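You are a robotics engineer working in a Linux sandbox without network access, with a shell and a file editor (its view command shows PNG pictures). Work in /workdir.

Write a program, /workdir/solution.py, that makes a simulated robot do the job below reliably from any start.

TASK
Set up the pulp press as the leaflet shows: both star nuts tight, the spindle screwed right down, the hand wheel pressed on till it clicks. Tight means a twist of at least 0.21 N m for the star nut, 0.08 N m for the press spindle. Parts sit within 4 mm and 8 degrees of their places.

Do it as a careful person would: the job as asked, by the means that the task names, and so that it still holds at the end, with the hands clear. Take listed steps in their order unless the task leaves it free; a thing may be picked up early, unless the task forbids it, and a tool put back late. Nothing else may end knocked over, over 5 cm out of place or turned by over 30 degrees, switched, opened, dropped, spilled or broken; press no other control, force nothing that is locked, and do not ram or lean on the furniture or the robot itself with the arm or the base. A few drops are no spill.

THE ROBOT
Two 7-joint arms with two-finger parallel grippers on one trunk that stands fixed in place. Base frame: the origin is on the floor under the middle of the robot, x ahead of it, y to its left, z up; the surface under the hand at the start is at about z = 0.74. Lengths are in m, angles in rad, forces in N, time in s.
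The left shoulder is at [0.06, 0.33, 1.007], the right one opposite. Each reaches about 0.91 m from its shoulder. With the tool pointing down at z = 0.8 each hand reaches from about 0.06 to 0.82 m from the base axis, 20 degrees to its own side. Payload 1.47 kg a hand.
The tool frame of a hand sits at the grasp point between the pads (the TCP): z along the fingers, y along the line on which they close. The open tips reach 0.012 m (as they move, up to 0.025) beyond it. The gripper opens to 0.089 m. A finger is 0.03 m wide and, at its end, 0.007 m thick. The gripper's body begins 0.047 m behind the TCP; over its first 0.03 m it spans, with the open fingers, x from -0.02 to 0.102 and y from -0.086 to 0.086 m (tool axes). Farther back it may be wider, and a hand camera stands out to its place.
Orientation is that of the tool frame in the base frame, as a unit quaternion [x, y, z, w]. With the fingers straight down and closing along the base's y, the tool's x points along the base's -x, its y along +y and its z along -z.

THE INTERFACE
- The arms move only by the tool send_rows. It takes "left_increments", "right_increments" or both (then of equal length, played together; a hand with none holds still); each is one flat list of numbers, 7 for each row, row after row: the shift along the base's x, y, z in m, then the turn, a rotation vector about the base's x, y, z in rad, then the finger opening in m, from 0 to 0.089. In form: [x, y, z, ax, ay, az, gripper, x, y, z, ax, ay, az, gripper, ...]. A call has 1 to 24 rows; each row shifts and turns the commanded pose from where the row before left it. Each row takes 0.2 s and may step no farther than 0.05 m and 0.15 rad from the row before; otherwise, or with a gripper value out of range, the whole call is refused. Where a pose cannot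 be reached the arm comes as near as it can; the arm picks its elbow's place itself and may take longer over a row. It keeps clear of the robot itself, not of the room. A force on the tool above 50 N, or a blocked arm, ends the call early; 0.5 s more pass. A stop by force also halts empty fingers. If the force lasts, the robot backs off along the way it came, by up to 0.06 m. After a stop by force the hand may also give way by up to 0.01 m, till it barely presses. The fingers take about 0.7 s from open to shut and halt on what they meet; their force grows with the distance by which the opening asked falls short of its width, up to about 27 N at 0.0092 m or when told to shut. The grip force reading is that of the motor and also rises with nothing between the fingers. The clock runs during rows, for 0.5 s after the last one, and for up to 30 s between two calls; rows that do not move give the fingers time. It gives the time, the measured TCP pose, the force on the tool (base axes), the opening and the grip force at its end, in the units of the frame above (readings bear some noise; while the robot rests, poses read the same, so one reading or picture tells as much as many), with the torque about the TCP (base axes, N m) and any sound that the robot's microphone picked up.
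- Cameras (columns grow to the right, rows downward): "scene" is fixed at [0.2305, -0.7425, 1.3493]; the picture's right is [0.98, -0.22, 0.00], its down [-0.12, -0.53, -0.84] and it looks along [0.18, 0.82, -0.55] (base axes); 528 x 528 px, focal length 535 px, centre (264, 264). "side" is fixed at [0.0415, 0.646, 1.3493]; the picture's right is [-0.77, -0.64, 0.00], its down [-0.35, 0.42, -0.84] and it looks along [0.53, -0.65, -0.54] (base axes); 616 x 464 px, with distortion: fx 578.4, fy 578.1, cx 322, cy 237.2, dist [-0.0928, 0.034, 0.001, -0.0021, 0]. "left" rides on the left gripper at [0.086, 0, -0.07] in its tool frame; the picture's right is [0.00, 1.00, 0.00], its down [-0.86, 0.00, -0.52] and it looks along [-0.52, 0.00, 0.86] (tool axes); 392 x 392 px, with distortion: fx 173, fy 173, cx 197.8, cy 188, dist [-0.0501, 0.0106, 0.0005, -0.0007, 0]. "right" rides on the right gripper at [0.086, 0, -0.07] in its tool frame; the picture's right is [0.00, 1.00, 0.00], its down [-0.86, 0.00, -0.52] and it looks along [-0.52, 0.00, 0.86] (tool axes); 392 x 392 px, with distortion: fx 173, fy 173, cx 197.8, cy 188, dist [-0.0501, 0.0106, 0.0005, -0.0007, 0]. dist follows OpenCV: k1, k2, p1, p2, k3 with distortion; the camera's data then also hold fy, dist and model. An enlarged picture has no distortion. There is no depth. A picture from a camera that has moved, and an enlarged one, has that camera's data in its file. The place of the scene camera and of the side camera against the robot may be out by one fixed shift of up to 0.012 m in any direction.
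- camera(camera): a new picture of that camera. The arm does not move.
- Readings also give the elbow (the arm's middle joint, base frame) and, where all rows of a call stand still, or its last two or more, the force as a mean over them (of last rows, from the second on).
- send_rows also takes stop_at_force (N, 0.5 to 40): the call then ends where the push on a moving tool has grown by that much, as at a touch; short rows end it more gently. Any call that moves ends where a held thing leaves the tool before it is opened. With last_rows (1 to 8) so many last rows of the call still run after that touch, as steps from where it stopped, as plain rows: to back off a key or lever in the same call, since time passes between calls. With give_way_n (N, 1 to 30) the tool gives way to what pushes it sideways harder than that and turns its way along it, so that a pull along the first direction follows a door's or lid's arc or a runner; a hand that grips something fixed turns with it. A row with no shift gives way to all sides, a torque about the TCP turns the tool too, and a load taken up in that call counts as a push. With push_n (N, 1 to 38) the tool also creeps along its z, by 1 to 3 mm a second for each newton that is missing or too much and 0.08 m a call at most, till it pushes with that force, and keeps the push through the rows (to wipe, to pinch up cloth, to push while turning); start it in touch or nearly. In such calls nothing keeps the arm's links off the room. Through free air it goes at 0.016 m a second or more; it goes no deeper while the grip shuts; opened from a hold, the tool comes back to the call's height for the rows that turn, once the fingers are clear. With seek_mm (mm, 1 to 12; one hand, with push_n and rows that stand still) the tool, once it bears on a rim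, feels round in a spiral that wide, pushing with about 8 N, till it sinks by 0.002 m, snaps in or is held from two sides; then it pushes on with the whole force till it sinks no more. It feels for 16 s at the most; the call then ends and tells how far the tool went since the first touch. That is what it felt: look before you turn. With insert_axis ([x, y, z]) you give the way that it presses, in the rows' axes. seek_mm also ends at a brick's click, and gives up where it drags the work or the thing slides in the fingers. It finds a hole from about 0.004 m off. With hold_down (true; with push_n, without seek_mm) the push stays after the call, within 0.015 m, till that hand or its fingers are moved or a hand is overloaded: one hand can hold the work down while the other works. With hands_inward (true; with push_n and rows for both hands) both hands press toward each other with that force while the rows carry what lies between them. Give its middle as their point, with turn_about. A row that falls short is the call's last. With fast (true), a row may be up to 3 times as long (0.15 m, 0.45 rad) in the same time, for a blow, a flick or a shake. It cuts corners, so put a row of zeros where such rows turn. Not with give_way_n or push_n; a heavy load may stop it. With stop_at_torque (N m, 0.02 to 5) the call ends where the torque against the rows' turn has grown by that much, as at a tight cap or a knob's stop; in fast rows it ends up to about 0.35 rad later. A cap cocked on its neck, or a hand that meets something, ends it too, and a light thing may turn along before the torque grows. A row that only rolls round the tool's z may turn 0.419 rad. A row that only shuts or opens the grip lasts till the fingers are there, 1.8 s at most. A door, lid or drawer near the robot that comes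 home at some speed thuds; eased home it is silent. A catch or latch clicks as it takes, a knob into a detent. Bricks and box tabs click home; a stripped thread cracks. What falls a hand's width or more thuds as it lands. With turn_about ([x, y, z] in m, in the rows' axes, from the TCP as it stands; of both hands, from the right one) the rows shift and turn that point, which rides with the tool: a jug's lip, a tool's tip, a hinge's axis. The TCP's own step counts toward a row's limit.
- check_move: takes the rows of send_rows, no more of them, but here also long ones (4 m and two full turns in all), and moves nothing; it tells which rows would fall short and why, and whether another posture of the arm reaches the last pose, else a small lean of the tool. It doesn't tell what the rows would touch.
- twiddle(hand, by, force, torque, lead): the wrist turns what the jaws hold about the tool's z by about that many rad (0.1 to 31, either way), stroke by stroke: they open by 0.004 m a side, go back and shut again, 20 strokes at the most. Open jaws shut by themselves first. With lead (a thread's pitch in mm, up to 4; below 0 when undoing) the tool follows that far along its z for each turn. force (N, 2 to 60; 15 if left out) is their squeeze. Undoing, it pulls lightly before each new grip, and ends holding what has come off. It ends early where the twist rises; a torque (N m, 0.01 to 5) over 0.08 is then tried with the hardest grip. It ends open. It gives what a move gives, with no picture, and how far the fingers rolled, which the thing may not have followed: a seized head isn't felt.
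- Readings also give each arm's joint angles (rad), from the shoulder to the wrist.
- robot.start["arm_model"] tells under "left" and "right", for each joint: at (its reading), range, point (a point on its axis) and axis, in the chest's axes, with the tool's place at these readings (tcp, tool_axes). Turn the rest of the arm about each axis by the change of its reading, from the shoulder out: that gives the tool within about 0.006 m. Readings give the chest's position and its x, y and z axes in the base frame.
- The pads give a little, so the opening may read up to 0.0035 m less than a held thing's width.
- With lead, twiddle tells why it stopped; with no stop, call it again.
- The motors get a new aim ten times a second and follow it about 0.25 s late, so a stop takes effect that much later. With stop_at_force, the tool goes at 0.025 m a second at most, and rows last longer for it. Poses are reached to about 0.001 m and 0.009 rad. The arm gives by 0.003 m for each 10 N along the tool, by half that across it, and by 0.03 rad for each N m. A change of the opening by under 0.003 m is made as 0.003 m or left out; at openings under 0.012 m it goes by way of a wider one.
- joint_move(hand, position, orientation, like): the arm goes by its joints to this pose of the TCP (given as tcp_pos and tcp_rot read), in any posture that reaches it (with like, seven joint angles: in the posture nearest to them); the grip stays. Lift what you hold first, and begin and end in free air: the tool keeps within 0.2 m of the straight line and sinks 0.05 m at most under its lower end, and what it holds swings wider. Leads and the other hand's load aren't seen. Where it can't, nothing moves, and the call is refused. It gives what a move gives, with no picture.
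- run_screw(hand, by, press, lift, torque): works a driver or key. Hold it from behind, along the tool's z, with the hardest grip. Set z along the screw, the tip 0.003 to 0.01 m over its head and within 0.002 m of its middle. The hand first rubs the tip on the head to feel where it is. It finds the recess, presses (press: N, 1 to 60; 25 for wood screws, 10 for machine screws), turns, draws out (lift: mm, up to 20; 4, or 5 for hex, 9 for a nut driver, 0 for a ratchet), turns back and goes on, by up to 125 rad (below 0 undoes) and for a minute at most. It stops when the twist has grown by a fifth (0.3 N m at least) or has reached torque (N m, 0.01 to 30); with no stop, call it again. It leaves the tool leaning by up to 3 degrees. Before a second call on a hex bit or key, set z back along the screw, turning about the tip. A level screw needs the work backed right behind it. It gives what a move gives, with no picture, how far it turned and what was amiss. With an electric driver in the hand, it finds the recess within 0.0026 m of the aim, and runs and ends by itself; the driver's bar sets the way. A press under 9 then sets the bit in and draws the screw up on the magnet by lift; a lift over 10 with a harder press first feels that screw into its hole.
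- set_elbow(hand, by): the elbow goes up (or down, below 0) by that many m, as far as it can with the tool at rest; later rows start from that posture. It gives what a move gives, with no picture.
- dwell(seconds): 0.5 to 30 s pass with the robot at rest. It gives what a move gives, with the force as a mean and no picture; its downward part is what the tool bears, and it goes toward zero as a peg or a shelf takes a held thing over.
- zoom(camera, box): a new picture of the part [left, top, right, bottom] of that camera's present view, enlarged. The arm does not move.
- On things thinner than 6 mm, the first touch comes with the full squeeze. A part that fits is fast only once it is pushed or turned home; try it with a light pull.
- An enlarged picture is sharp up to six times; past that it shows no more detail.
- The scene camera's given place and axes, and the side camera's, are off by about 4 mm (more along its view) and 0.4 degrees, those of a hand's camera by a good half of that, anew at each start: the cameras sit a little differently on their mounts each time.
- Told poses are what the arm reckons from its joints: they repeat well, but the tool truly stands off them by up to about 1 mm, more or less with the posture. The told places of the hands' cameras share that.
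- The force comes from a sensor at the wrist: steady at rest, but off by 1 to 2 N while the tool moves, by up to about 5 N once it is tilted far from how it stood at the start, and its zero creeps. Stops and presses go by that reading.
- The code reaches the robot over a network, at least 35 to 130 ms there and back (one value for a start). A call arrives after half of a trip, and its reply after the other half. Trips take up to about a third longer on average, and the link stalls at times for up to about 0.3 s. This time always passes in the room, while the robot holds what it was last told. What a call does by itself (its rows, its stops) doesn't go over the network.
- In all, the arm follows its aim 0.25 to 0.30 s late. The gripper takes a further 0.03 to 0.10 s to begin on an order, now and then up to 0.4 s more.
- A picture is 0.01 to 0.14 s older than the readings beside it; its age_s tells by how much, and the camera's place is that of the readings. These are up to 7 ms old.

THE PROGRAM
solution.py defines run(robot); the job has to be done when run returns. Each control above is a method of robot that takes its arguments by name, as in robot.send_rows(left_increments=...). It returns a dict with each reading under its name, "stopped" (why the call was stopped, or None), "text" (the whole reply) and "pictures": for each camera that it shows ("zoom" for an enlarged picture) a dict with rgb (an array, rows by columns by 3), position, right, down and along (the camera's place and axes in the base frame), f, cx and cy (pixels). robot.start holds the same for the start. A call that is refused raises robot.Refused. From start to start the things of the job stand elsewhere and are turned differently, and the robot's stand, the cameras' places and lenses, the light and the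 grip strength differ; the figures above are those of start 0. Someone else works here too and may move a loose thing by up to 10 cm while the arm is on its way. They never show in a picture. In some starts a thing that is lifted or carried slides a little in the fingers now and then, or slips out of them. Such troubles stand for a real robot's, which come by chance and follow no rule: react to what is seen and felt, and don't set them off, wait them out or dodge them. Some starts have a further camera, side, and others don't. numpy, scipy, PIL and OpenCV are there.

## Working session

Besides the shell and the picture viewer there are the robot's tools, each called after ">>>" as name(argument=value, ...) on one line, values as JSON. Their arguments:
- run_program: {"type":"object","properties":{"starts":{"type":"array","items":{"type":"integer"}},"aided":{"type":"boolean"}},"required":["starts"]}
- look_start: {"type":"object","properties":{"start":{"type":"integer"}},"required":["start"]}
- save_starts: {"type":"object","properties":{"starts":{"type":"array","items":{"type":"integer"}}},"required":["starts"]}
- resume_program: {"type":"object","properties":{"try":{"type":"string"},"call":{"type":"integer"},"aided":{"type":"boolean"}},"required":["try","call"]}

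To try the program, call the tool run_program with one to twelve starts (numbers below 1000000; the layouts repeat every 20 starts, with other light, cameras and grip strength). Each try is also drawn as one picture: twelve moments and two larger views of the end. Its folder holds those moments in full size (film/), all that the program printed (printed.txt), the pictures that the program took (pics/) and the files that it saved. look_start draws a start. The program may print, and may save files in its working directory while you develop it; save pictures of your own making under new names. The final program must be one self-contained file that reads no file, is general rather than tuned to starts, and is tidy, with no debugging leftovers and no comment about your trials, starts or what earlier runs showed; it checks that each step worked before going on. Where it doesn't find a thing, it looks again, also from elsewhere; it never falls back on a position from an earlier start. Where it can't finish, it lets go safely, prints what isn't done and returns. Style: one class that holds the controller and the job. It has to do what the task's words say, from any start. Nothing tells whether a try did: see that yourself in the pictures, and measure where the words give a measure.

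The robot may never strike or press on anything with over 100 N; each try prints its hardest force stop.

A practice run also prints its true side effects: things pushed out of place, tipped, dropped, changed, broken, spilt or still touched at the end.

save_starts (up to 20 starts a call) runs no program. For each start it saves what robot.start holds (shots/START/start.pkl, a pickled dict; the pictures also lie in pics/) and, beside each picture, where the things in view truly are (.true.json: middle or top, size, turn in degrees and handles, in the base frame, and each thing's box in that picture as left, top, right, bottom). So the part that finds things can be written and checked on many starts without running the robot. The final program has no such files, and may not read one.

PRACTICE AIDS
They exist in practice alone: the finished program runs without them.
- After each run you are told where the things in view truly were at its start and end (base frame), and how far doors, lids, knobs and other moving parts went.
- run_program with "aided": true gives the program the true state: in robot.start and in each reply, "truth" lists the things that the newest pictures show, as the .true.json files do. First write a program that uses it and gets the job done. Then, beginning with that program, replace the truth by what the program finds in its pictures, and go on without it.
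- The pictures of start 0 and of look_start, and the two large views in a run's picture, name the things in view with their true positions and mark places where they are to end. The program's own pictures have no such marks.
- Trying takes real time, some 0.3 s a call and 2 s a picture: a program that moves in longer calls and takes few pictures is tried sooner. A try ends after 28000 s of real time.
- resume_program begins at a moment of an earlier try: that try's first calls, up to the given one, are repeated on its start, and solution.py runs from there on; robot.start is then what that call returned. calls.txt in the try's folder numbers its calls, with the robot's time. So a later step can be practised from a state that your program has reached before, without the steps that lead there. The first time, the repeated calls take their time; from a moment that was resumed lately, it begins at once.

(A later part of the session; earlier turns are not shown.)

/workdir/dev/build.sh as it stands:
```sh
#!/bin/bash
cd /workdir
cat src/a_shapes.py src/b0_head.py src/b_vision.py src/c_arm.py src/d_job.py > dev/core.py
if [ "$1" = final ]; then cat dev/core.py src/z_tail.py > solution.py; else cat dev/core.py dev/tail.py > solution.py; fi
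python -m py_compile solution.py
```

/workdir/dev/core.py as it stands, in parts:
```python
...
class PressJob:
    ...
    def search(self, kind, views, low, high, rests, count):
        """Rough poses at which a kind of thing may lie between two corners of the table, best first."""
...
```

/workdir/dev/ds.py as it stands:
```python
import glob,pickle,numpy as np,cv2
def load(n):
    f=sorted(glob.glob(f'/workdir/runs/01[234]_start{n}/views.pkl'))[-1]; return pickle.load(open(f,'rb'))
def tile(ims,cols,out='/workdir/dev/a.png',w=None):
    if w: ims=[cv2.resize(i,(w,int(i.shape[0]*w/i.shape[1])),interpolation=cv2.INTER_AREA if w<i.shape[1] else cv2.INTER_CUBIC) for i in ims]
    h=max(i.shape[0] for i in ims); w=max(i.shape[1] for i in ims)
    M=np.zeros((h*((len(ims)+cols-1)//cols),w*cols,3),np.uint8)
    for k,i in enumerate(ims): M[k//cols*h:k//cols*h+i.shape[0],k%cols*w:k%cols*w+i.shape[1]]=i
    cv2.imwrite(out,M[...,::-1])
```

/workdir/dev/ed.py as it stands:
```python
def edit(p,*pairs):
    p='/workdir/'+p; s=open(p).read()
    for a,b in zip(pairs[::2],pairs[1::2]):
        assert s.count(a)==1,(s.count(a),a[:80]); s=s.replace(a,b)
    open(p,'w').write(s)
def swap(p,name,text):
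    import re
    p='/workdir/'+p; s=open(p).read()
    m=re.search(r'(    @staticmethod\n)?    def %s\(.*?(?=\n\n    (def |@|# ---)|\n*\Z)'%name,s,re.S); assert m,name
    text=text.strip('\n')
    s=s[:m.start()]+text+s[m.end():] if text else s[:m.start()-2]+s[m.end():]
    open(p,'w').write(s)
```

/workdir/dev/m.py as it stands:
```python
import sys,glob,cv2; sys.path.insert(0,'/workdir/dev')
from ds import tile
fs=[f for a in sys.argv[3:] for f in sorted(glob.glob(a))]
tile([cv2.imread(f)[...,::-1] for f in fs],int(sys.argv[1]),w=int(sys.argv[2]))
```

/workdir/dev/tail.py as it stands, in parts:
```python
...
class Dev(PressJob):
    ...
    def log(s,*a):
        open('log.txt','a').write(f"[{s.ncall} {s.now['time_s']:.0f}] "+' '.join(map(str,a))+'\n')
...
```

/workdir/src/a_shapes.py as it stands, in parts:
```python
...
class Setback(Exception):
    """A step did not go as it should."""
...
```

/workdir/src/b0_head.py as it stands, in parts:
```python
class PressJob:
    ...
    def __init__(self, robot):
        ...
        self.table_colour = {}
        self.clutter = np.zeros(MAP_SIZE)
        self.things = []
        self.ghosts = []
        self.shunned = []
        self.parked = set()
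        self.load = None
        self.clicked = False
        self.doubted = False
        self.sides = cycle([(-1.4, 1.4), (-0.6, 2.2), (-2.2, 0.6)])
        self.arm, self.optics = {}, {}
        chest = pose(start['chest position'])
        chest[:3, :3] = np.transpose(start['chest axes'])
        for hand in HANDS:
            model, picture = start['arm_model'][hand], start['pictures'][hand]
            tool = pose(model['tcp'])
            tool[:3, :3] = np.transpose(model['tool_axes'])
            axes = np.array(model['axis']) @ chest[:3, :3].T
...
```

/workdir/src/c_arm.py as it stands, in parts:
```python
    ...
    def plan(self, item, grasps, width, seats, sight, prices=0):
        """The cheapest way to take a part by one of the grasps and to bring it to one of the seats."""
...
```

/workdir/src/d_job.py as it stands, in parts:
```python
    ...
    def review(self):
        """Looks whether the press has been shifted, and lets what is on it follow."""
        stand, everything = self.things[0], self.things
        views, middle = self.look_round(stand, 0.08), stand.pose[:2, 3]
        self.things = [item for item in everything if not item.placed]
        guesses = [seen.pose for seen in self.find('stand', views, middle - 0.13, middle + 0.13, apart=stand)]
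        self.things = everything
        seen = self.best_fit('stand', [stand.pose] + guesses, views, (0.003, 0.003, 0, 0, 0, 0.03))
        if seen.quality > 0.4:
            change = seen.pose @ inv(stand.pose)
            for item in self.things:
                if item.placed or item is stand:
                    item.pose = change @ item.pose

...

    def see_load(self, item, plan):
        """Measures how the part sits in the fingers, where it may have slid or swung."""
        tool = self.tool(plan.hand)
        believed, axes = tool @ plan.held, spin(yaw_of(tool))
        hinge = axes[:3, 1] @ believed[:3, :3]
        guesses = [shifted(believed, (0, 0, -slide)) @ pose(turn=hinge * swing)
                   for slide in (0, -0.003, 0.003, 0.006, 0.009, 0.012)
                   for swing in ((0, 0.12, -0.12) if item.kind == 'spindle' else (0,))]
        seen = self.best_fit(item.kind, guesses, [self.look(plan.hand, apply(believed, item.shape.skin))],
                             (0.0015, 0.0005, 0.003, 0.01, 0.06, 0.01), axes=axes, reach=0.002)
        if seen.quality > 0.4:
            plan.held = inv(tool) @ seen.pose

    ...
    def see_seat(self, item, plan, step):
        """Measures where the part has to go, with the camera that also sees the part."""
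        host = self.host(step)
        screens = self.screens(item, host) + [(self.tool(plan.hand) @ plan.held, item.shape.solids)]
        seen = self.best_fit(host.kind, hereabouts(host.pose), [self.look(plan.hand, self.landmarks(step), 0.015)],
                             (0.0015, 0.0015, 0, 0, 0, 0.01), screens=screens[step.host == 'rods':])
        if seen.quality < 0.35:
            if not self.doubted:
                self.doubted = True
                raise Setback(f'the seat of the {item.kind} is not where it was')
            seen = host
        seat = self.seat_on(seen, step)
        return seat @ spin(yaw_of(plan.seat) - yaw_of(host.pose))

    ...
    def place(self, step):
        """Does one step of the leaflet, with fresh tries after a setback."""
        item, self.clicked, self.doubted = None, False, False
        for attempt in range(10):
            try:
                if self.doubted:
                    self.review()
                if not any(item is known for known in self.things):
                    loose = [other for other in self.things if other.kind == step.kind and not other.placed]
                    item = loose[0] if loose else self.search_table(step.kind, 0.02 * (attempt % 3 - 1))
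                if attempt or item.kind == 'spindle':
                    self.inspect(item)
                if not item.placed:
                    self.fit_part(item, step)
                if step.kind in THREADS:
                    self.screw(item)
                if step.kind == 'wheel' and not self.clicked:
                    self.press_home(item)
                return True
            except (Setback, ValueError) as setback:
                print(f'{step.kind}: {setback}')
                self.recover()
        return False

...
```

>>> run_program(starts=[49,54,57,30,61,63,67,72], aided=true)

```text
start 49: the program ran to its end; ended at 1006 s after 649 calls; force stops 0; side effects: none; picture: runs/030_start49/film.png
truly, at the start (base frame, m): press stand middle [0.54, 0.017, 0.824], turned -87.0 degrees; catch cup middle [0.369, 0.266, 0.76], turned 6.0 degrees; spouted pan middle [0.626, 0.211, 0.752], turned -176.0 degrees; pulp basket middle [0.453, 0.195, 0.77], turned -95.0 degrees; pressing plate middle [0.352, 0.169, 0.755], turned -97.0 degrees; press column middle [0.669, -0.196, 0.793], turned -112.0 degrees; press column middle [0.613, -0.174, 0.793], turned -112.0 degrees; press beam middle [0.33, -0.078, 0.749], turned -92.0 degrees; star nut middle [0.401, -0.04, 0.749], turned 120.0 degrees; star nut middle [0.346, -0.212, 0.749], turned -93.0 degrees; press spindle middle [0.558, -0.151, 0.783], turned 68.0 degrees; hand wheel middle [0.461, -0.221, 0.748], turned 16.0 degrees; kale shot bottle middle [0.43, -0.345, 0.78], turned -95.0 degrees; ginger shot bottle middle [0.51, -0.345, 0.78], turned -85.0 degrees; beet shot bottle middle [0.59, -0.345, 0.78], turned -75.0 degrees; peg board middle [0.613, -0.174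, 0.76], turned -112.0 degrees
truly, at the end (base frame, m): press stand middle [0.54, 0.017, 0.824], turned -87.0 degrees; catch cup middle [0.484, 0.015, 0.765], turned 82.0 degrees; spouted pan middle [0.556, 0.017, 0.802], turned -86.0 degrees; pulp basket middle [0.572, 0.018, 0.824], turned -31.0 degrees; pressing plate middle [0.572, 0.018, 0.849], turned -62.0 degrees; press column middle [0.573, -0.054, 0.833], turned -139.0 degrees; press column middle [0.566, 0.092, 0.833], turned -50.0 degrees; press beam middle [0.569, 0.02, 0.885], turned 93.0 degrees; star nut middle [0.566, 0.092, 0.901], turned 161.0 degrees; star nut middle [0.573, -0.054, 0.901], turned 9.0 degrees; press spindle middle [0.569, 0.02, 0.898], turned 116.0 degrees; hand wheel middle [0.569, 0.02, 0.927], turned 94.0 degrees; carrot shot bottle middle [0.43, -0.42, 0.78], turned -100.0 degrees; kale shot bottle middle [0.43, -0.345, 0.78], turned -95.0 degrees; pear shot bottle middle [0.51, -0.42, 0.78], turned -90.0 degrees; ginger shot bottle middle [0.51, -0.345, 0.78], turned -85.0 degrees
The press is set up.

start 54: the program ran to its end; ended at 1109 s after 688 calls; force stops 0; side effects: none; picture: runs/030_start54/film.png
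truly, at the start (base frame, m): press stand middle [0.495, 0.104, 0.824], turned -176.0 degrees; catch cup middle [0.278, 0.353, 0.76], turned -92.0 degrees; spouted pan middle [0.574, 0.319, 0.752], turned 104.0 degrees; pulp basket middle [0.427, 0.281, 0.77], turned -111.0 degrees; pressing plate middle [0.3, 0.256, 0.755], turned -89.0 degrees; press column middle [0.616, -0.11, 0.793], turned -110.0 degrees; press column middle [0.56, -0.09, 0.793], turned -110.0 degrees; press beam middle [0.299, 0.096, 0.749], turned -98.0 degrees; star nut middle [0.378, -0.055, 0.749], turned 92.0 degrees; star nut middle [0.277, -0.115, 0.749], turned -26.0 degrees; press spindle middle [0.431, -0.121, 0.752], turned 28.0 degrees; hand wheel middle [0.402, -0.158, 0.748], turned -59.0 degrees; ginger shot bottle middle [0.46, -0.245, 0.78], turned -85.0 degrees; kale shot bottle middle [0.38, -0.245, 0.78], turned -95.0 degrees; beet shot bottle middle [0.54, -0.245, 0.78], turned -75.0 degrees; peg board middle [0.56, -0.09, 0.76], turned -110.0 degrees
truly, at the end (base frame, m): press stand middle [0.495, 0.104, 0.824], turned -176.0 degrees; catch cup middle [0.491, 0.161, 0.765], turned 17.0 degrees; spouted pan middle [0.497, 0.089, 0.802], turned -176.0 degrees; pulp basket middle [0.498, 0.073, 0.824], turned -106.0 degrees; pressing plate middle [0.498, 0.072, 0.849], turned -23.0 degrees; press column middle [0.57, 0.08, 0.833], turned -108.0 degrees; press column middle [0.424, 0.069, 0.833], turned 45.0 degrees; press beam middle [0.497, 0.075, 0.885], turned 4.0 degrees; star nut middle [0.57, 0.08, 0.901], turned 165.0 degrees; star nut middle [0.424, 0.069, 0.901], turned 87.0 degrees; press spindle middle [0.497, 0.075, 0.898], turned 151.0 degrees;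 hand wheel middle [0.497, 0.075, 0.927], turned -9.0 degrees; carrot shot bottle middle [0.38, -0.32, 0.78], turned -100.0 degrees; shot rack middle [0.47, -0.48, 0.757], turned -90.0 degrees; kale shot bottle middle [0.38, -0.245, 0.78], turned -95.0 degrees; pear shot bottle middle [0.46, -0.32, 0.78], turned -90.0 degrees
The press is set up.

start 57: the program ran to its end; ended at 1135 s after 695 calls; force stops 0; side effects: none; picture: runs/030_start57/film.png
truly, at the start (base frame, m): press stand middle [0.447, 0.139, 0.824], turned 21.0 degrees; catch cup middle [0.261, 0.372, 0.76], turned -87.0 degrees; spouted pan middle [0.541, 0.371, 0.752], turned 115.0 degrees; pulp basket middle [0.362, 0.321, 0.77], turned 19.0 degrees; pressing plate middle [0.246, 0.273, 0.755], turned -102.0 degrees; press column middle [0.541, -0.029, 0.793], turned -63.0 degrees; press column middle [0.487, -0.056, 0.793], turned -63.0 degrees; press beam middle [0.247, 0.094, 0.749], turned 106.0 degrees; star nut middle [0.327, -0.08, 0.749], turned 166.0 degrees; star nut middle [0.229, -0.098, 0.749], turned 74.0 degrees; press spindle middle [0.458, -0.092, 0.762], turned 172.0 degrees; hand wheel middle [0.345, -0.164, 0.748], turned 92.0 degrees; peg board middle [0.487, -0.056, 0.76], turned -63.0 degrees; ginger shot bottle middle [0.41, -0.245, 0.78], turned -85.0 degrees; kale shot bottle middle [0.33, -0.245, 0.78], turned -95.0 degrees; beet shot bottle middle [0.49, -0.245, 0.78], turned -75.0 degrees
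truly, at the end (base frame, m): press stand middle [0.447, 0.14, 0.824], turned 21.0 degrees; catch cup middle [0.468, 0.086, 0.765], turned 63.0 degrees; spouted pan middle [0.441, 0.153, 0.802], turned 19.0 degrees; pulp basket middle [0.437, 0.168, 0.824], turned -155.0 degrees; pressing plate middle [0.437, 0.169, 0.849], turned -37.0 degrees; press column middle [0.368, 0.141, 0.833], turned 152.0 degrees; press column middle [0.505, 0.192, 0.833], turned -23.0 degrees; press beam middle [0.437, 0.166, 0.885], turned -159.0 degrees; star nut middle [0.368, 0.141, 0.901], turned 84.0 degrees; star nut middle [0.505, 0.192, 0.901], turned 88.0 degrees; press spindle middle [0.437, 0.166, 0.898], turned -105.0 degrees; hand wheel middle [0.437, 0.166, 0.927], turned -109.0 degrees; carrot shot bottle middle [0.33, -0.32, 0.78], turned -100.0 degrees; shot rack middle [0.42, -0.48, 0.757], turned -90.0 degrees; pear shot bottle middle [0.41, -0.32, 0.78], turned -90.0 degrees; kale shot bottle middle [0.33, -0.245, 0.78], turned -95.0 degrees
nut: the left hand does not hold the part
The press is set up.

start 30: the program ran to its end; ended at 851 s after 644 calls; force stops 0; side effects: none; picture: runs/030_start30/film.png
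truly, at the start (base frame, m): press stand middle [0.436, 0.043, 0.824], turned 8.0 degrees; catch cup middle [0.591, 0.116, 0.76], turned 89.0 degrees; spouted pan middle [0.472, 0.235, 0.752], turned -169.0 degrees; pulp basket middle [0.355, 0.22, 0.77], turned -90.0 degrees; pressing plate middle [0.245, 0.149, 0.755], turned 176.0 degrees; press column middle [0.525, -0.145, 0.793], turned -90.0 degrees; press column middle [0.465, -0.145, 0.793], turned -90.0 degrees; press beam middle [0.238, -0.024, 0.749], turned -77.0 degrees; star nut middle [0.329, -0.112, 0.749], turned -177.0 degrees; star nut middle [0.321, -0.194, 0.749], turned 162.0 degrees; press spindle middle [0.5, -0.077, 0.752], turned 59.0 degrees; hand wheel middle [0.463, -0.259, 0.748], turned 100.0 degrees; beet shot bottle middle [0.49, -0.345, 0.78], turned -75.0 degrees; berry shot bottle middle [0.49, -0.42, 0.78], turned -80.0 degrees; ginger shot bottle middle [0.41, -0.345, 0.78], turned -85.0 degrees; pear shot bottle middle [0.41, -0.42, 0.78], turned -90.0 degrees
truly, at the end (base frame, m): press stand middle [0.436, 0.043, 0.824], turned 8.0 degrees; catch cup middle [0.444, -0.014, 0.765], turned 127.0 degrees; spouted pan middle [0.433, 0.058, 0.802], turned 7.0 degrees; pulp basket middle [0.429, 0.072, 0.824], turned -80.0 degrees; pressing plate middle [0.43, 0.073, 0.849], turned 171.0 degrees; press column middle [0.36, 0.063, 0.833], turned 172.0 degrees; press column middle [0.504, 0.082, 0.833], turned -127.0 degrees; press beam middle [0.471, 0.076, 0.902], turned 6.0 degrees; star nut middle [0.329, -0.112, 0.749], turned -177.0 degrees; star nut middle [0.321, -0.194, 0.749], turned 162.0 degrees; press spindle middle [0.5, -0.077, 0.752], turned 59.0 degrees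; hand wheel middle [0.463, -0.259, 0.748], turned 100.0 degrees; carrot shot bottle middle [0.33, -0.42, 0.78], turned -100.0 degrees; kale shot bottle middle [0.33, -0.345, 0.78], turned -95.0 degrees; pear shot bottle middle [0.41, -0.42, 0.78], turned -90.0 degrees; ginger shot bottle middle [0.41, -0.345, 0.78], turned -85.0 degrees
beam: the beam does not sit as it should
beam: the beam is not where it seemed to be
beam: the beam is not to be seen
beam: the beam is not to be seen
beam: the beam is not to be seen
beam: the beam is not to be seen
beam: the beam is not to be seen
beam: the beam is not to be seen
beam: the beam is not to be seen
beam: the beam is not to be seen
Not done: beam, nut, nut, spindle, wheel

start 61: the program ran to its end; ended at 1188 s after 747 calls; force stops 0; side effects: none; picture: runs/030_start61/film.png
truly, at the start (base frame, m): press stand middle [0.436, 0.072, 0.824], turned -90.0 degrees; catch cup middle [0.259, 0.294, 0.76], turned -167.0 degrees; spouted pan middle [0.525, 0.266, 0.752], turned 33.0 degrees; pulp basket middle [0.357, 0.276, 0.77], turned -82.0 degrees; pressing plate middle [0.249, 0.204, 0.755], turned -72.0 degrees; press column middle [0.554, -0.07, 0.793], turned -72.0 degrees; press column middle [0.497, -0.088, 0.793], turned -72.0 degrees; press beam middle [0.261, 0.028, 0.749], turned -100.0 degrees; star nut middle [0.342, -0.117, 0.749], turned 87.0 degrees; star nut middle [0.263, -0.103, 0.749], turned 96.0 degrees; press spindle middle [0.424, -0.034, 0.752], turned 75.0 degrees; hand wheel middle [0.452, -0.217, 0.748], turned -29.0 degrees; peg board middle [0.497, -0.088, 0.76], turned -72.0 degrees; ginger shot bottle middle [0.41, -0.295, 0.78], turned -85.0 degrees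; kale shot bottle middle [0.33, -0.295, 0.78], turned -95.0 degrees; beet shot bottle middle [0.49, -0.295, 0.78], turned -75.0 degrees
truly, at the end (base frame, m): press stand middle [0.436, 0.072, 0.824], turned -90.0 degrees; catch cup middle [0.379, 0.071, 0.765], turned 27.0 degrees; spouted pan middle [0.451, 0.073, 0.802], turned -90.0 degrees; pulp basket middle [0.467, 0.073, 0.824], turned -127.0 degrees; pressing plate middle [0.467, 0.072, 0.849], turned -84.0 degrees; press column middle [0.465, 0.145, 0.833], turned 122.0 degrees; press column middle [0.466, -0.001, 0.833], turned -31.0 degrees; press beam middle [0.466, 0.072, 0.885], turned -90.0 degrees; star nut middle [0.465, -0.001, 0.901], turned 8.0 degrees; star nut middle [0.465, 0.145, 0.901], turned 40.0 degrees; press spindle middle [0.466, 0.072, 0.898], turned -56.0 degrees; hand wheel middle [0.466, 0.072, 0.927], turned -59.0 degrees; carrot shot bottle middle [0.33, -0.37, 0.78], turned -100.0 degrees; kale shot bottle middle [0.33, -0.295, 0.78], turned -95.0 degrees; pear shot bottle middle [0.41, -0.37, 0.78], turned -90.0 degrees; shot rack middle [0.42, -0.53, 0.757], turned -90.0 degrees
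plate: the left hand does not hold the part
column: the right hand did not get there (stopped in row 4 (right hand): the held thing left the tool; the commanded pose is now the measured one)
The press is set up.

start 63: the program ran to its end; ended at 1074 s after 663 calls; force stops 0; side effects: none; picture: runs/030_start63/film.png
truly, at the start (base frame, m): press stand middle [0.534, 0.04, 0.824], turned 21.0 degrees; catch cup middle [0.313, 0.241, 0.76], turned -88.0 degrees; spouted pan middle [0.589, 0.258, 0.752], turned 117.0 degrees; pulp basket middle [0.42, 0.252, 0.77], turned -128.0 degrees; pressing plate middle [0.302, 0.154, 0.755], turned -86.0 degrees; press column middle [0.542, -0.119, 0.793], turned -78.0 degrees; press column middle [0.484, -0.131, 0.793], turned -78.0 degrees; press beam middle [0.285, -0.001, 0.749], turned -97.0 degrees; star nut middle [0.349, 0.079, 0.749], turned -56.0 degrees; star nut middle [0.354, -0.104, 0.749], turned 113.0 degrees; press spindle middle [0.425, -0.144, 0.783], turned 102.0 degrees; hand wheel middle [0.432, -0.242, 0.748], turned 62.0 degrees; peg board middle [0.484, -0.131, 0.76], turned -78.0 degrees; ginger shot bottle middle [0.46, -0.345, 0.78], turned -85.0 degrees; kale shot bottle middle [0.38, -0.345, 0.78], turned -95.0 degrees; beet shot bottle middle [0.54, -0.345, 0.78], turned -75.0 degrees
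truly, at the end (base frame, m): press stand middle [0.534, 0.04, 0.824], turned 21.0 degrees; catch cup middle [0.554, -0.014, 0.765], turned 161.0 degrees; spouted pan middle [0.529, 0.053, 0.802], turned 23.0 degrees; pulp basket middle [0.524, 0.066, 0.824], turned 59.0 degrees; pressing plate middle [0.525, 0.066, 0.849], turned -168.0 degrees; press column middle [0.591, 0.093, 0.833], turned -28.0 degrees; press column middle [0.455, 0.041, 0.833], turned -12.0 degrees; press beam middle [0.524, 0.067, 0.885], turned 21.0 degrees; star nut middle [0.455, 0.041, 0.901], turned 84.0 degrees; star nut middle [0.591, 0.094, 0.901], turned 180.0 degrees; press spindle middle [0.524, 0.067, 0.898], turned -148.0 degrees; hand wheel middle [0.524, 0.067, 0.927], turned 38.0 degrees; carrot shot bottle middle [0.38, -0.42, 0.78], turned -100.0 degrees; kale shot bottle middle [0.38, -0.345, 0.78], turned -95.0 degrees; pear shot bottle middle [0.46, -0.42, 0.78], turned -90.0 degrees; ginger shot bottle middle [0.46, -0.345, 0.78], turned -85.0 degrees
The press is set up.

start 67: the program ran to its end; ended at 1110 s after 679 calls; force stops 0; side effects: none; picture: runs/030_start67/film.png
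truly, at the start (base frame, m): press stand middle [0.551, 0.079, 0.824], turned -91.0 degrees; catch cup middle [0.371, 0.306, 0.76], turned -124.0 degrees; spouted pan middle [0.611, 0.279, 0.752], turned 84.0 degrees; pulp basket middle [0.474, 0.254, 0.77], turned -93.0 degrees; pressing plate middle [0.358, 0.2, 0.755], turned -88.0 degrees; press column middle [0.645, -0.14, 0.793], turned -108.0 degrees; press column middle [0.589, -0.121, 0.793], turned -108.0 degrees; press beam middle [0.346, 0.055, 0.749], turned -98.0 degrees; star nut middle [0.454, -0.1, 0.749], turned 165.0 degrees; star nut middle [0.351, -0.113, 0.749], turned 70.0 degrees; press spindle middle [0.555, -0.049, 0.752], turned 86.0 degrees; hand wheel middle [0.392, -0.208, 0.748], turned 23.0 degrees; kale shot bottle middle [0.43, -0.295, 0.78], turned -95.0 degrees; ginger shot bottle middle [0.51, -0.295, 0.78], turned -85.0 degrees; peg board middle [0.589, -0.121, 0.76], turned -108.0 degrees; carrot shot bottle middle [0.43, -0.37, 0.78], turned -100.0 degrees
truly, at the end (base frame, m): press stand middle [0.551, 0.079, 0.824], turned -91.0 degrees; catch cup middle [0.494, 0.08, 0.765], turned -67.0 degrees; spouted pan middle [0.565, 0.08, 0.802], turned -92.0 degrees; pulp basket middle [0.581, 0.08, 0.824], turned -49.0 degrees; pressing plate middle [0.58, 0.08, 0.849], turned -58.0 degrees; press column middle [0.582, 0.151, 0.833], turned -66.0 degrees; press column middle [0.578, 0.005, 0.833], turned -140.0 degrees; press beam middle [0.58, 0.079, 0.885], turned -91.0 degrees; star nut middle [0.578, 0.005, 0.901], turned -110.0 degrees; star nut middle [0.582, 0.151, 0.901], turned 35.0 degrees; press spindle middle [0.58, 0.079, 0.898], turned -127.0 degrees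; hand wheel middle [0.58, 0.079, 0.927], turned -144.0 degrees; carrot shot bottle middle [0.43, -0.37, 0.78], turned -100.0 degrees; kale shot bottle middle [0.43, -0.295, 0.78], turned -95.0 degrees; pear shot bottle middle [0.51, -0.37, 0.78], turned -90.0 degrees; shot rack middle [0.52, -0.53, 0.757], turned -90.0 degrees
The press is set up.

start 72: the program ran to its end; ended at 1183 s after 714 calls; force stops 0; side effects: none; picture: runs/030_start72/film.png
truly, at the start (base frame, m): press stand middle [0.408, -0.005, 0.824], turned -90.0 degrees; catch cup middle [0.235, 0.256, 0.76], turned -92.0 degrees; spouted pan middle [0.541, 0.188, 0.752], turned -50.0 degrees; pulp basket middle [0.355, 0.22, 0.77], turned -90.0 degrees; pressing plate middle [0.25, 0.16, 0.755], turned -93.0 degrees; press column middle [0.546, -0.176, 0.793], turned -99.0 degrees; press column middle [0.487, -0.167, 0.793], turned -99.0 degrees; press beam middle [0.249, -0.002, 0.749], turned -87.0 degrees; star nut middle [0.312, -0.16, 0.749], turned 96.0 degrees; star nut middle [0.341, -0.264, 0.749], turned 67.0 degrees; press spindle middle [0.395, -0.192, 0.753], turned -125.0 degrees; hand wheel middle [0.232, -0.252, 0.748], turned 87.0 degrees; ginger shot bottle middle [0.41, -0.345, 0.78], turned -85.0 degrees; kale shot bottle middle [0.33, -0.345, 0.78], turned -95.0 degrees; beet shot bottle middle [0.49, -0.345, 0.78], turned -75.0 degrees; pear shot bottle middle [0.41, -0.42, 0.78], turned -90.0 degrees
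truly, at the end (base frame, m): press stand middle [0.408, -0.006, 0.824], turned -90.0 degrees; catch cup middle [0.352, -0.005, 0.765], turned 73.0 degrees; spouted pan middle [0.423, -0.006, 0.802], turned -89.0 degrees; pulp basket middle [0.439, -0.006, 0.824], turned -31.0 degrees; pressing plate middle [0.439, -0.006, 0.849], turned -168.0 degrees; press column middle [0.437, -0.079, 0.833], turned -126.0 degrees; press column middle [0.437, 0.067, 0.833], turned 103.0 degrees; press beam middle [0.438, -0.005, 0.885], turned -90.0 degrees; star nut middle [0.437, 0.067, 0.901], turned 132.0 degrees; star nut middle [0.438, -0.079, 0.901], turned 37.0 degrees; press spindle middle [0.438, -0.005, 0.898], turned 12.0 degrees; hand wheel middle [0.438, -0.005, 0.927], turned 13.0 degrees; carrot shot bottle middle [0.33, -0.42, 0.78], turned -100.0 degrees; kale shot bottle middle [0.33, -0.345, 0.78], turned -95.0 degrees; pear shot bottle middle [0.41, -0.42, 0.78], turned -90.0 degrees; ginger shot bottle middle [0.41, -0.345, 0.78], turned -85.0 degrees
cup: the left hand did not get there (stopped in row 10 (left hand): the force on the tool changed by as much as was asked; the commanded pose now lies on the row's line, as far along as the tool got)
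The press is set up.
```

```bash
cd /workdir; sed -n '/STEP beam/,$p' runs/030_start30/log.txt | cut -c1-170 | head -24; python dev/m.py 4 390 'runs/030_start30/f*_beam.jpg' 'runs/030_start30/f03[1-9]*_seat_rods.jpg'; ls runs/030_start30/f*_beam.jpg
```

```text
[257 403] STEP beam
[257 403] PICK beam left w 0.0279 tilt 0 0 cost 0.4 [ 0.2375 -0.0247  0.74  ] -> [0.4324 0.0721 0.876 ]
[263 411] last beam q 0.96 [ 0.2375 -0.0234  0.74  ] d [0.  1.3 0. ] rot [0.  0.  0.1] off [-0.5  0.6  0.5] tilt 0
[268 420]   width 0.0279
[268 420] vantage [  5. -25.]
[273 426] load beam q 0.44 [0.4377 0.048  0.9381] d [ 0.1 -0.   0.4] rot [-0.1  0.9  0.1] off [-59.1  -8.    1.6] tilt 1
[274 426] seat rods q 0.76 [0.4306 0.0726 0.74  ] d [-1.8  0.6  0. ] rot [0.  0.  0.2] off [-1.5  0.9  0. ] tilt 0
[280 440] lower True [0.016] miss [ 0.6  0.5 -3.2] F [0.1, -0.2, -0.2]
[288 449] check beam q 0.21 [0.4318 0.0727 0.8845] d [1.1 0.1 8.5] rot [ 0.6 -0.6  0.7] off [-39.3  -3.4  -8. ] tilt 28
[288 449] SETBACK the beam does not sit as it should
[298 460] look beam q 0.08 [0.4312 0.073  0.8728] d [-0.1 -0.2  0. ] rot [-0.  -0.   0.8] off [-39.9  -3.1 -19.7] tilt 28
[307 473] look beam q 0.12 [0.4311 0.0721 0.8728] d [-0.2 -1.1  0. ] rot [-0.  -0.   0.8] off [-40.   -4.  -19.7] tilt 28
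[307 473] SETBACK the beam is not where it seemed to be
[349 518] SETBACK the beam is not to be seen
[391 567] SETBACK the beam is not to be seen
[433 612] SETBACK the beam is not to be seen
[475 659] SETBACK the beam is not to be seen
[517 708] SETBACK the beam is not to be seen
[559 755] SETBACK the beam is not to be seen
[601 799] SETBACK the beam is not to be seen
[643 845] SETBACK the beam is not to be seen
[644 851] END real 1111
runs/030_start30/f0263_last_beam.jpg
runs/030_start30/f0273_load_beam.jpg
runs/030_start30/f0283_check_beam.jpg
runs/030_start30/f0288_check_beam.jpg
runs/030_start30/f0293_look_beam.jpg
runs/030_start30/f0298_look_beam.jpg
runs/030_start30/f0303_look_beam.jpg
runs/030_start30/f0307_look_beam.jpg
```

View /workdir/dev/a.png

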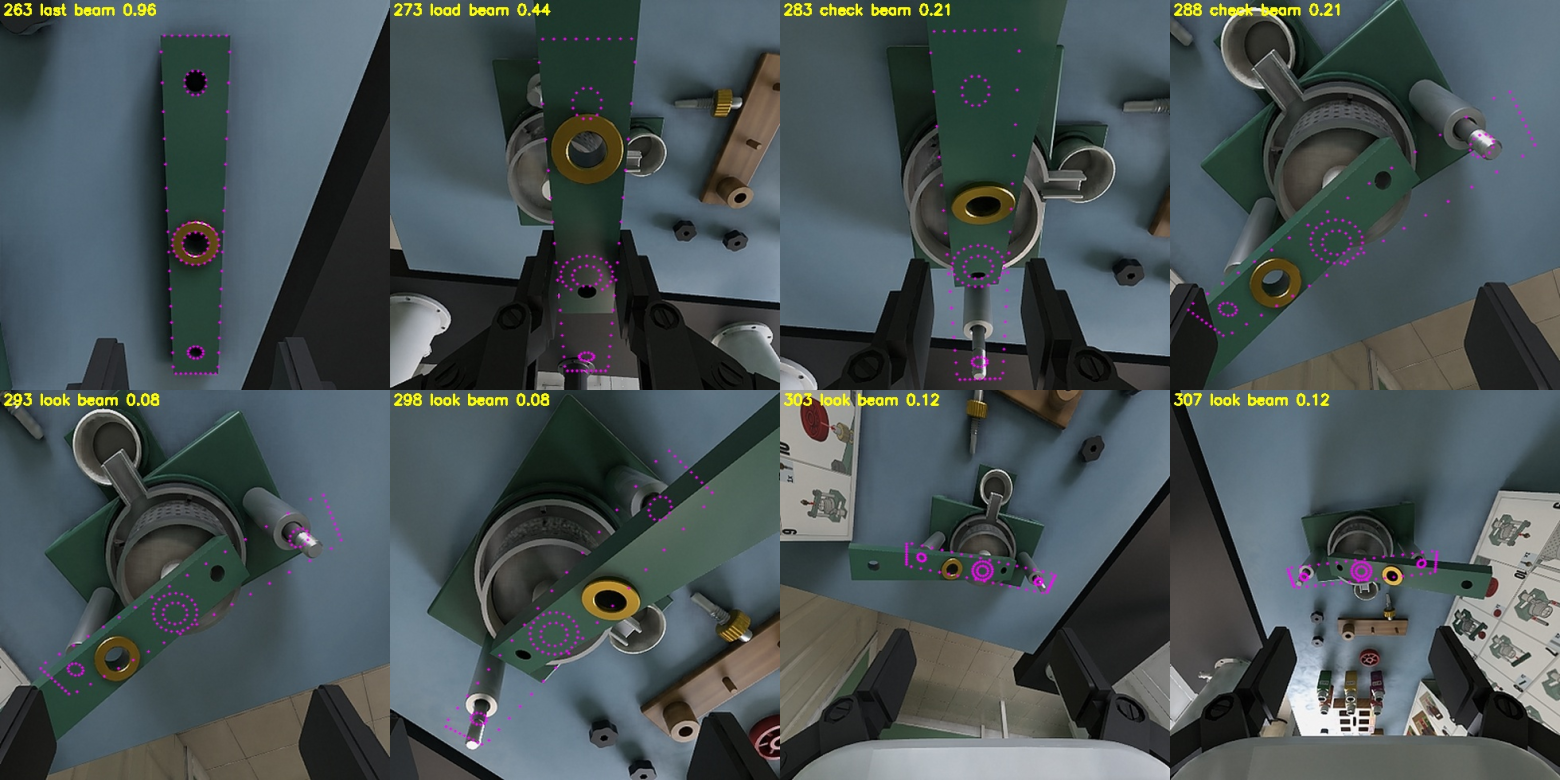

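```bash
cd /workdir && python - <<'E'
import re,glob,collections
D=collections.defaultdict(list)
for f in sorted(glob.glob('runs/02[45]_start*/log.txt')+glob.glob('runs/030_start*/log.txt')):
    for l in open(f):
        m=re.search(r'\] (load|last|seat|check) (\w+) q ([\d.]+)',l)
        if m: D[m[1],m[2]].append(float(m[3]))
for k,v in sorted(D.items()): v=sorted(v); print(k,len(v),v[:6],'med',v[len(v)//2])
E
sed -n '/STEP beam/,/STEP nut/p' runs/030_start54/log.txt | cut -c1-150; grep -h "lower" runs/030_start*/log.txt | awk '{print $4}' | sort | uniq -c; grep -h -A1 "lower" runs/030_start*/log.txt | grep -B1 "check pan" | grep -v '^--' | cut -c1-140
```

```text
('check', 'basket') 22 [0.78, 0.91, 0.95, 0.95, 0.96, 0.96] med 0.97
('check', 'beam') 22 [0.21, 0.71, 0.75, 0.77, 0.82, 0.84] med 0.88
('check', 'column') 44 [0.8, 0.84, 0.85, 0.88, 0.89, 0.91] med 0.93
('check', 'cup') 22 [0.75, 0.77, 0.79, 0.81, 0.81, 0.81] med 0.85
('check', 'nut') 42 [0.92, 0.94, 0.94, 0.94, 0.94, 0.95] med 0.98
('check', 'pan') 24 [0.75, 0.81, 0.84, 0.84, 0.84, 0.85] med 0.88
('check', 'plate') 22 [0.81, 0.86, 0.89, 0.89, 0.89, 0.9] med 0.92
('check', 'spindle') 21 [0.8, 0.82, 0.84, 0.85, 0.85, 0.85] med 0.89
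('check', 'wheel') 21 [0.86, 0.89, 0.93, 0.94, 0.96, 0.96] med 0.97
('last', 'basket') 46 [0.06, 0.09, 0.13, 0.18, 0.19, 0.23] med 0.97
('last', 'beam') 23 [0.74, 0.78, 0.78, 0.78, 0.82, 0.82] med 0.89
('last', 'column') 60 [0.0, 0.03, 0.08, 0.1, 0.11, 0.12] med 0.89
('last', 'cup') 41 [0.04, 0.05, 0.07, 0.09, 0.12, 0.24] med 0.85
('last', 'nut') 60 [0.02, 0.03, 0.06, 0.08, 0.12, 0.12] med 0.98
('last', 'pan') 25 [0.84, 0.85, 0.86, 0.86, 0.87, 0.87] med 0.91
('last', 'plate') 23 [0.92, 0.93, 0.93, 0.93, 0.93, 0.94] med 0.97
('last', 'spindle') 34 [0.59, 0.64, 0.67, 0.7, 0.72, 0.73] med 0.83
('last', 'wheel') 22 [0.9, 0.91, 0.91, 0.91, 0.92, 0.92] med 0.93
('load', 'basket') 23 [0.54, 0.92, 0.93, 0.94, 0.94, 0.95] med 0.96
('load', 'beam') 23 [0.44, 0.79, 0.83, 0.87, 0.88, 0.88] med 0.92
('load', 'column') 45 [0.61, 0.63, 0.66, 0.69, 0.73, 0.73] med 0.86
('load', 'cup') 22 [0.75, 0.76, 0.77, 0.77, 0.78, 0.78] med 0.8
('load', 'nut') 48 [0.9, 0.91, 0.92, 0.93, 0.93, 0.94] med 0.98
('load', 'pan') 24 [0.52, 0.63, 0.63, 0.64, 0.67, 0.71] med 0.73
('load', 'plate') 23 [0.77, 0.78, 0.8, 0.8, 0.8, 0.81] med 0.88
('load', 'spindle') 25 [0.47, 0.72, 0.75, 0.77, 0.78, 0.8] med 0.85
('load', 'wheel') 22 [0.96, 0.97, 0.98, 0.98, 0.98, 0.98] med 0.99
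('seat', 'basket') 23 [0.86, 0.89, 0.89, 0.9, 0.91, 0.92] med 0.95
('seat', 'beam') 25 [0.91, 0.91, 0.92, 0.92, 0.92, 0.93] med 0.97
('seat', 'pan') 23 [0.8, 0.81, 0.82, 0.83, 0.83, 0.84] med 0.88
('seat', 'rods') 116 [0.23, 0.35, 0.5, 0.57, 0.59, 0.59] med 0.86
('seat', 'spindle') 22 [0.86, 0.88, 0.88, 0.89, 0.89, 0.89] med 0.91
('seat', 'stand') 46 [0.71, 0.75, 0.77, 0.77, 0.77, 0.78] med 0.87
[256 382] STEP beam
[256 382] PICK beam left w 0.0279 tilt 0 0 cost 0.3 [0.2992 0.0948 0.74  ] -> [0.4968 0.0735 0.876 ]
[262 390] last beam q 0.78 [0.2996 0.0965 0.74  ] d [0.4 1.7 0. ] rot [0.  0.  0.6] off [0.6 0.5 0.5] tilt 0
[267 398]   width 0.028
[267 398] vantage [  5. -25.]
[272 406] load beam q 0.88 [0.5025 0.0497 0.9387] d [0.2 0.4 0.4] rot [-0.1  0.1  0.3] off [1.5 0.7 1.2] tilt 0
[273 406] seat rods q 0.81 [0.4979 0.0767 0.74  ] d [1.1 3.2 0. ] rot [ 0.   0.  -0.1] off [0.7 1.6 0. ] tilt 0
[279 419]     send_rows {'stop_at_force': 7} ["stopped in row 6 (left hand): 
[280 420]     send_rows {'stop_at_force': 7} ["stopped in row 2 (left hand): 
[280 420] lower True [0.016] miss [ 0.4 -0.1  0.2] F [0.0, -0.4, -1.8]
[288 429] check beam q 0.82 [0.4984 0.076  0.8766] d [ 0.5 -0.7  0.6] rot [-0.9  0.3  0.5] off [1.4 1.1 1.1] tilt 0
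[288 429] STEP nut
      2 False
     88 True
[131 218] lower True [0.006] miss [ 0.3 -0.  -1. ] F [0.3, 1.6, 5.8]
[139 228] check pan q 0.90 [0.4299 0.073  0.7899] d [-1.   0.7 -0.1] rot [-0.1  0.2  1.4] off [-0.7  0.2 -0.1] tilt 0
[129 199] lower True [0.006] miss [-0.2  0.7 -0.3] F [-0.6, 1.0, 0.1]
[137 208] check pan q 0.86 [0.5705 0.0171 0.7906] d [ 1.7 -0.1  0.6] rot [ 0.  -0.3  0.7] off [ 0.5 -0.9  0.5] tilt 0
[130 204] lower True [0.006] miss [ 0.3  0.1 -1. ] F [-1.3, 0.9, 3.3]
[138 214] check pan q 0.88 [0.499  0.0748 0.79  ] d [ 0.8 -0.9 -0. ] rot [-0.2 -0.1  1.6] off [ 0.4  0.7 -0.1] tilt 0
[131 214] lower True [0.006] miss [ 0.8  0.2 -1.2] F [0.2, 0.3, 1.0]
[139 224] check pan q 0.88 [0.4358 0.1672 0.7905] d [-0.7  0.8  0.5] rot [-0.2  0.3  0.2] off [0.2 0.2 0.6] tilt 0
[131 212] lower True [0.006] miss [-0.8 -0.  -2.4] F [-1.1, -1.6, 2.2]
[139 222] check pan q 0.90 [0.4658 0.0736 0.7901] d [0.4 1.  0.1] rot [-0.1 -0.1  0.7] off [-0.2  0.4  0.1] tilt 0
[128 206] lower True [0.006] miss [ 1.1 -0.2 -1.5] F [-0.8, 0.5, 3.4]
[136 216] check pan q 0.84 [0.5237 0.0685 0.7906] d [-0.7 -0.3  0.6] rot [-0.5  0.   1.2] off [0.4 0.8 0.7] tilt 0
[130 208] lower True [0.006] miss [-0.1  0.1 -1. ] F [-3.2, 1.5, 5.0]
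[138 218] check pan q 0.84 [0.5804 0.079  0.7902] d [0.5 1.1 0.2] rot [ 0.1 -0.1  1.2] off [ 0.4 -0.9  0.2] tilt 0
[148 241] lower True [0.006] miss [-0.2  0.2  0.8] F [-1.4, 1.0, -0.3]
[156 250] check pan q 0.88 [ 0.4388 -0.0048  0.79  ] d [0.6 0.1 0. ] rot [ 0.1 -0.1 -0.7] off [0.8 1.3 0. ] tilt 0
```

```bash
cd /workdir && grep -E "seat rods q 0\.[2-5]|load (basket|spindle|pan) q 0\.[45]" runs/02[45]_start*/log.txt runs/030_start*/log.txt | cut -c1-170; python - <<'E'
L=[l.split() for l in open(f'/workdir/runs/026_start54/calls.txt')]
s=''.join({'send_rows':'r','zoom':'Z','joint_move':'j'}.get(l[3],'?') for l in L if len(l)>3)
print(s[235:285],len(s))
E
```

```text
runs/024_start13/log.txt:[662 1057] seat rods q 0.59 [ 0.4704 -0.0326  0.74  ] d [ 0.5 -0.   0. ] rot [0.  0.  0.1] off [0.4 1.3 0. ] tilt 0
runs/024_start13/log.txt:[670 1065] seat rods q 0.59 [ 0.4702 -0.0326  0.74  ] d [ 0.3 -0.   0. ] rot [0.  0.  0.1] off [0.2 1.4 0. ] tilt 0
runs/024_start13/log.txt:[934 1514] load spindle q 0.47 [ 0.4707 -0.0358  0.9766] d [ 0.8 -0.1  0.9] rot [ 1.6  0.1 -0. ] off [-0.3  0.5  1.6] tilt 2
runs/024_start15/log.txt:[429 642] seat rods q 0.35 [0.4292 0.1238 0.74  ] d [ 2.7 -0.9  0. ] rot [ 0.   0.  -0.1] off [ 0.2 -0.2  0. ] tilt 0
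runs/024_start16/log.txt:[485 740] seat rods q 0.57 [0.4701 0.0037 0.74  ] d [ 2.7 -0.8  0. ] rot [ 0.   0.  -0.2] off [3.3 0.5 0. ] tilt 0
runs/024_start17/log.txt:[378 614] load basket q 0.54 [0.4344 0.1681 0.8448] d [-0.3  0.4 -9.2] rot [-1.  -0.5  0. ] off [-1.7  0.6 -8.2] tilt 0
runs/024_start17/log.txt:[502 801] seat rods q 0.23 [0.4362 0.1682 0.74  ] d [-0.5  2.8  0. ] rot [ 0.   0.  -0.1] off [-0.5  2.1  0. ] tilt 0
runs/030_start49/log.txt:[122 188] load pan q 0.52 [0.5679 0.0209 0.8401] d [0.1 0.5 0.2] rot [1.2 0.7 0. ] off [-1.9  0.  -0.7] tilt 1
runs/030_start63/log.txt:[272 424] seat rods q 0.50 [0.5242 0.068  0.74  ] d [-0.1  1.4  0. ] rot [0.  0.  0.3] off [0.7 1.  0. ] tilt 0
ZrrrrrrrZrjrrZrjjrrZrrrrrjrrZrjrrZrjrrZjrrZjrrZrjr 369
```

```bash
cd /workdir/dev && cat > e9.py <<'E'
from ed import *
edit('src/b0_head.py',"        self.doubted = False\n","        self.doubts = []\n")
edit('src/d_job.py',
"""        if seen.quality > 0.4:
            plan.held = inv(tool) @ seen.pose
""",
"""        if seen.quality < (0.7 if item.kind == 'beam' else 0.5):
            self.doubt('load', f'the {item.kind} does not sit in the fingers as it should')
        if seen.quality > 0.4:
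            plan.held = inv(tool) @ seen.pose
""",
"""            if not self.doubted:
                self.doubted = True
                raise Setback(f'the seat of the {item.kind} is not where it was')
            seen = host
""",
"""            self.doubt('seat', f'the seat of the {item.kind} is not where it was')
            seen = host
""",
"""    def see_load(self, item, plan):""",
"""    def doubt(self, matter, complaint):
        \"\"\"A poor picture is a setback. Where it stays poor after fresh looks, touch has to decide.\"\"\"
        self.doubts.append(matter)
        if self.doubts.count(matter) < 3:
            raise Setback(complaint)

    def see_load(self, item, plan):""",
"item, self.clicked, self.doubted = None, False, False","item, self.clicked, self.doubts = None, False, []",
"if self.doubted:","if 'seat' in self.doubts:")
E
python e9.py; cd ..; dev/build.sh; cp runs/030_start54/state256.pkl dev/resume.pkl; sed -n '256,262p' runs/026_start54/calls.txt
```

```text
256 382.0 s send_rows
257 384.6 s send_rows
258 385.4 s send_rows
259 386.7 s send_rows
260 388.5 s send_rows
261 389.9 s joint_move
262 391.2 s send_rows
```

>>> resume_program(try="026_start54", call=260, aided=true)

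```text
start 54: the program ran to its end; ended at 1210 s after 499 calls; force stops 0; side effects: none; picture: runs/031_start54/film.png
truly, at the start (base frame, m): press stand middle [0.495, 0.104, 0.824], turned -176.0 degrees; catch cup middle [0.278, 0.353, 0.76], turned -92.0 degrees; spouted pan middle [0.574, 0.319, 0.752], turned 104.0 degrees; pulp basket middle [0.427, 0.281, 0.77], turned -111.0 degrees; pressing plate middle [0.3, 0.256, 0.755], turned -89.0 degrees; press column middle [0.616, -0.11, 0.793], turned -110.0 degrees; press column middle [0.56, -0.09, 0.793], turned -110.0 degrees; press beam middle [0.299, 0.096, 0.749], turned -98.0 degrees; star nut middle [0.378, -0.055, 0.749], turned 92.0 degrees; star nut middle [0.277, -0.115, 0.749], turned -26.0 degrees; press spindle middle [0.431, -0.121, 0.752], turned 28.0 degrees; hand wheel middle [0.402, -0.158, 0.748], turned -59.0 degrees; ginger shot bottle middle [0.46, -0.245, 0.78], turned -85.0 degrees; kale shot bottle middle [0.38, -0.245, 0.78], turned -95.0 degrees; beet shot bottle middle [0.54, -0.245, 0.78], turned -75.0 degrees; peg board middle [0.56, -0.09, 0.76], turned -110.0 degrees
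truly, at the end (base frame, m): press stand middle [0.495, 0.104, 0.824], turned -176.0 degrees; catch cup middle [0.491, 0.16, 0.765], turned 32.0 degrees; spouted pan middle [0.496, 0.088, 0.802], turned -174.0 degrees; pulp basket middle [0.498, 0.072, 0.824], turned -106.0 degrees; pressing plate middle [0.497, 0.071, 0.849], turned -24.0 degrees; press column middle [0.57, 0.08, 0.833], turned -93.0 degrees; press column middle [0.425, 0.069, 0.833], turned 44.0 degrees; press beam middle [0.497, 0.075, 0.885], turned 4.0 degrees; star nut middle [0.57, 0.08, 0.901], turned 157.0 degrees; star nut middle [0.424, 0.069, 0.901], turned 86.0 degrees; press spindle middle [0.497, 0.075, 0.898], turned -164.0 degrees; hand wheel middle [0.497, 0.075, 0.927], turned -9.0 degrees; carrot shot bottle middle [0.38, -0.32, 0.78], turned -100.0 degrees; shot rack middle [0.47, -0.48, 0.757], turned -90.0 degrees; kale shot bottle middle [0.38, -0.245, 0.78], turned -95.0 degrees; pear shot bottle middle [0.46, -0.32, 0.78], turned -90.0 degrees
beam: the beam has moved
The press is set up.
```

```bash
cd /workdir; sed -n '/STEP beam/,/STEP nut/p' runs/031_start54/log.txt | grep -v stopped | cut -c1-150
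```

```text
[256 388] STEP beam
[256 388] PICK beam left w 0.0279 tilt 0 0 cost 0.3 [0.2992 0.0948 0.74  ] -> [0.4968 0.0735 0.876 ]
[261 392] last beam q 0.00 [0.2991 0.0948 0.74  ] d [-0.1  0.   0. ] rot [ 0.   0.  -0.6] off [-62.9  11.8   0.5] tilt 0
[261 392]   width 0.0436
[261 392] SETBACK the beam has moved
[271 404] look beam q 0.00 [0.2994 0.0944 0.74  ] d [ 0.2 -0.3  0. ] rot [0.  0.  1.3] off [-62.6  11.4   0.5] tilt 0
[280 415] look beam q 0.75 [0.3625 0.0836 0.74  ] d [-0.2  0.3  0. ] rot [ 0.   0.  -1.1] off [0.5 0.6 0.5] tilt 0
[289 430] look beam q 0.73 [0.3627 0.0834 0.74  ] d [-0.8  0.3  0. ] rot [ 0.   0.  -1.1] off [0.7 0.4 0.5] tilt 0
[289 430] PICK beam left w 0.0279 tilt 9 9 cost 4.8 [0.3627 0.0834 0.74  ] -> [0.32 0.16 0.74]
[294 438] last beam q 0.73 [0.3634 0.0833 0.74  ] d [ 0.7 -0.1  0. ] rot [0.  0.  0.1] off [1.4 0.3 0.5] tilt 0
[299 446]   width 0.028
[308 464] lower True [] miss [0.2 0.9 0. ] F [-0.1, -0.4, -0.7]
[320 479] look beam q 0.79 [0.3202 0.1604 0.74  ] d [0. 0. 0.] rot [0. 0. 0.] off [1.2 0.4 0.5] tilt 0
[320 479] PICK beam left w 0.0279 tilt 0 0 cost 0.2 [0.3202 0.1604 0.74  ] -> [0.4968 0.0735 0.876 ]
[325 483] last beam q 0.68 [0.3203 0.1607 0.74  ] d [0.  0.3 0. ] rot [ 0. -0.  0.] off [1.2 0.7 0.5] tilt 0
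[330 491]   width 0.028
[330 491] vantage [  5. -25.]
[335 499] load beam q 0.88 [0.5019 0.0494 0.9377] d [ 0.   0.4 -0.7] rot [-0.1  0.2  0.4] off [0.9 1.5 1.2] tilt 1
[336 499] seat rods q 0.78 [0.4978 0.0767 0.74  ] d [1.  3.2 0. ] rot [ 0.   0.  -0.1] off [0.6 1.6 0. ] tilt 0
[343 513] lower True [0.016] miss [ 0.1 -0.3  0.7] F [-0.2, -0.4, -1.8]
[351 522] check beam q 0.78 [0.4984 0.0757 0.8767] d [ 0.6 -1.   0.7] rot [-0.9  0.3  0.3] off [1.5 0.9 1.2] tilt 0
[351 522] STEP nut
```

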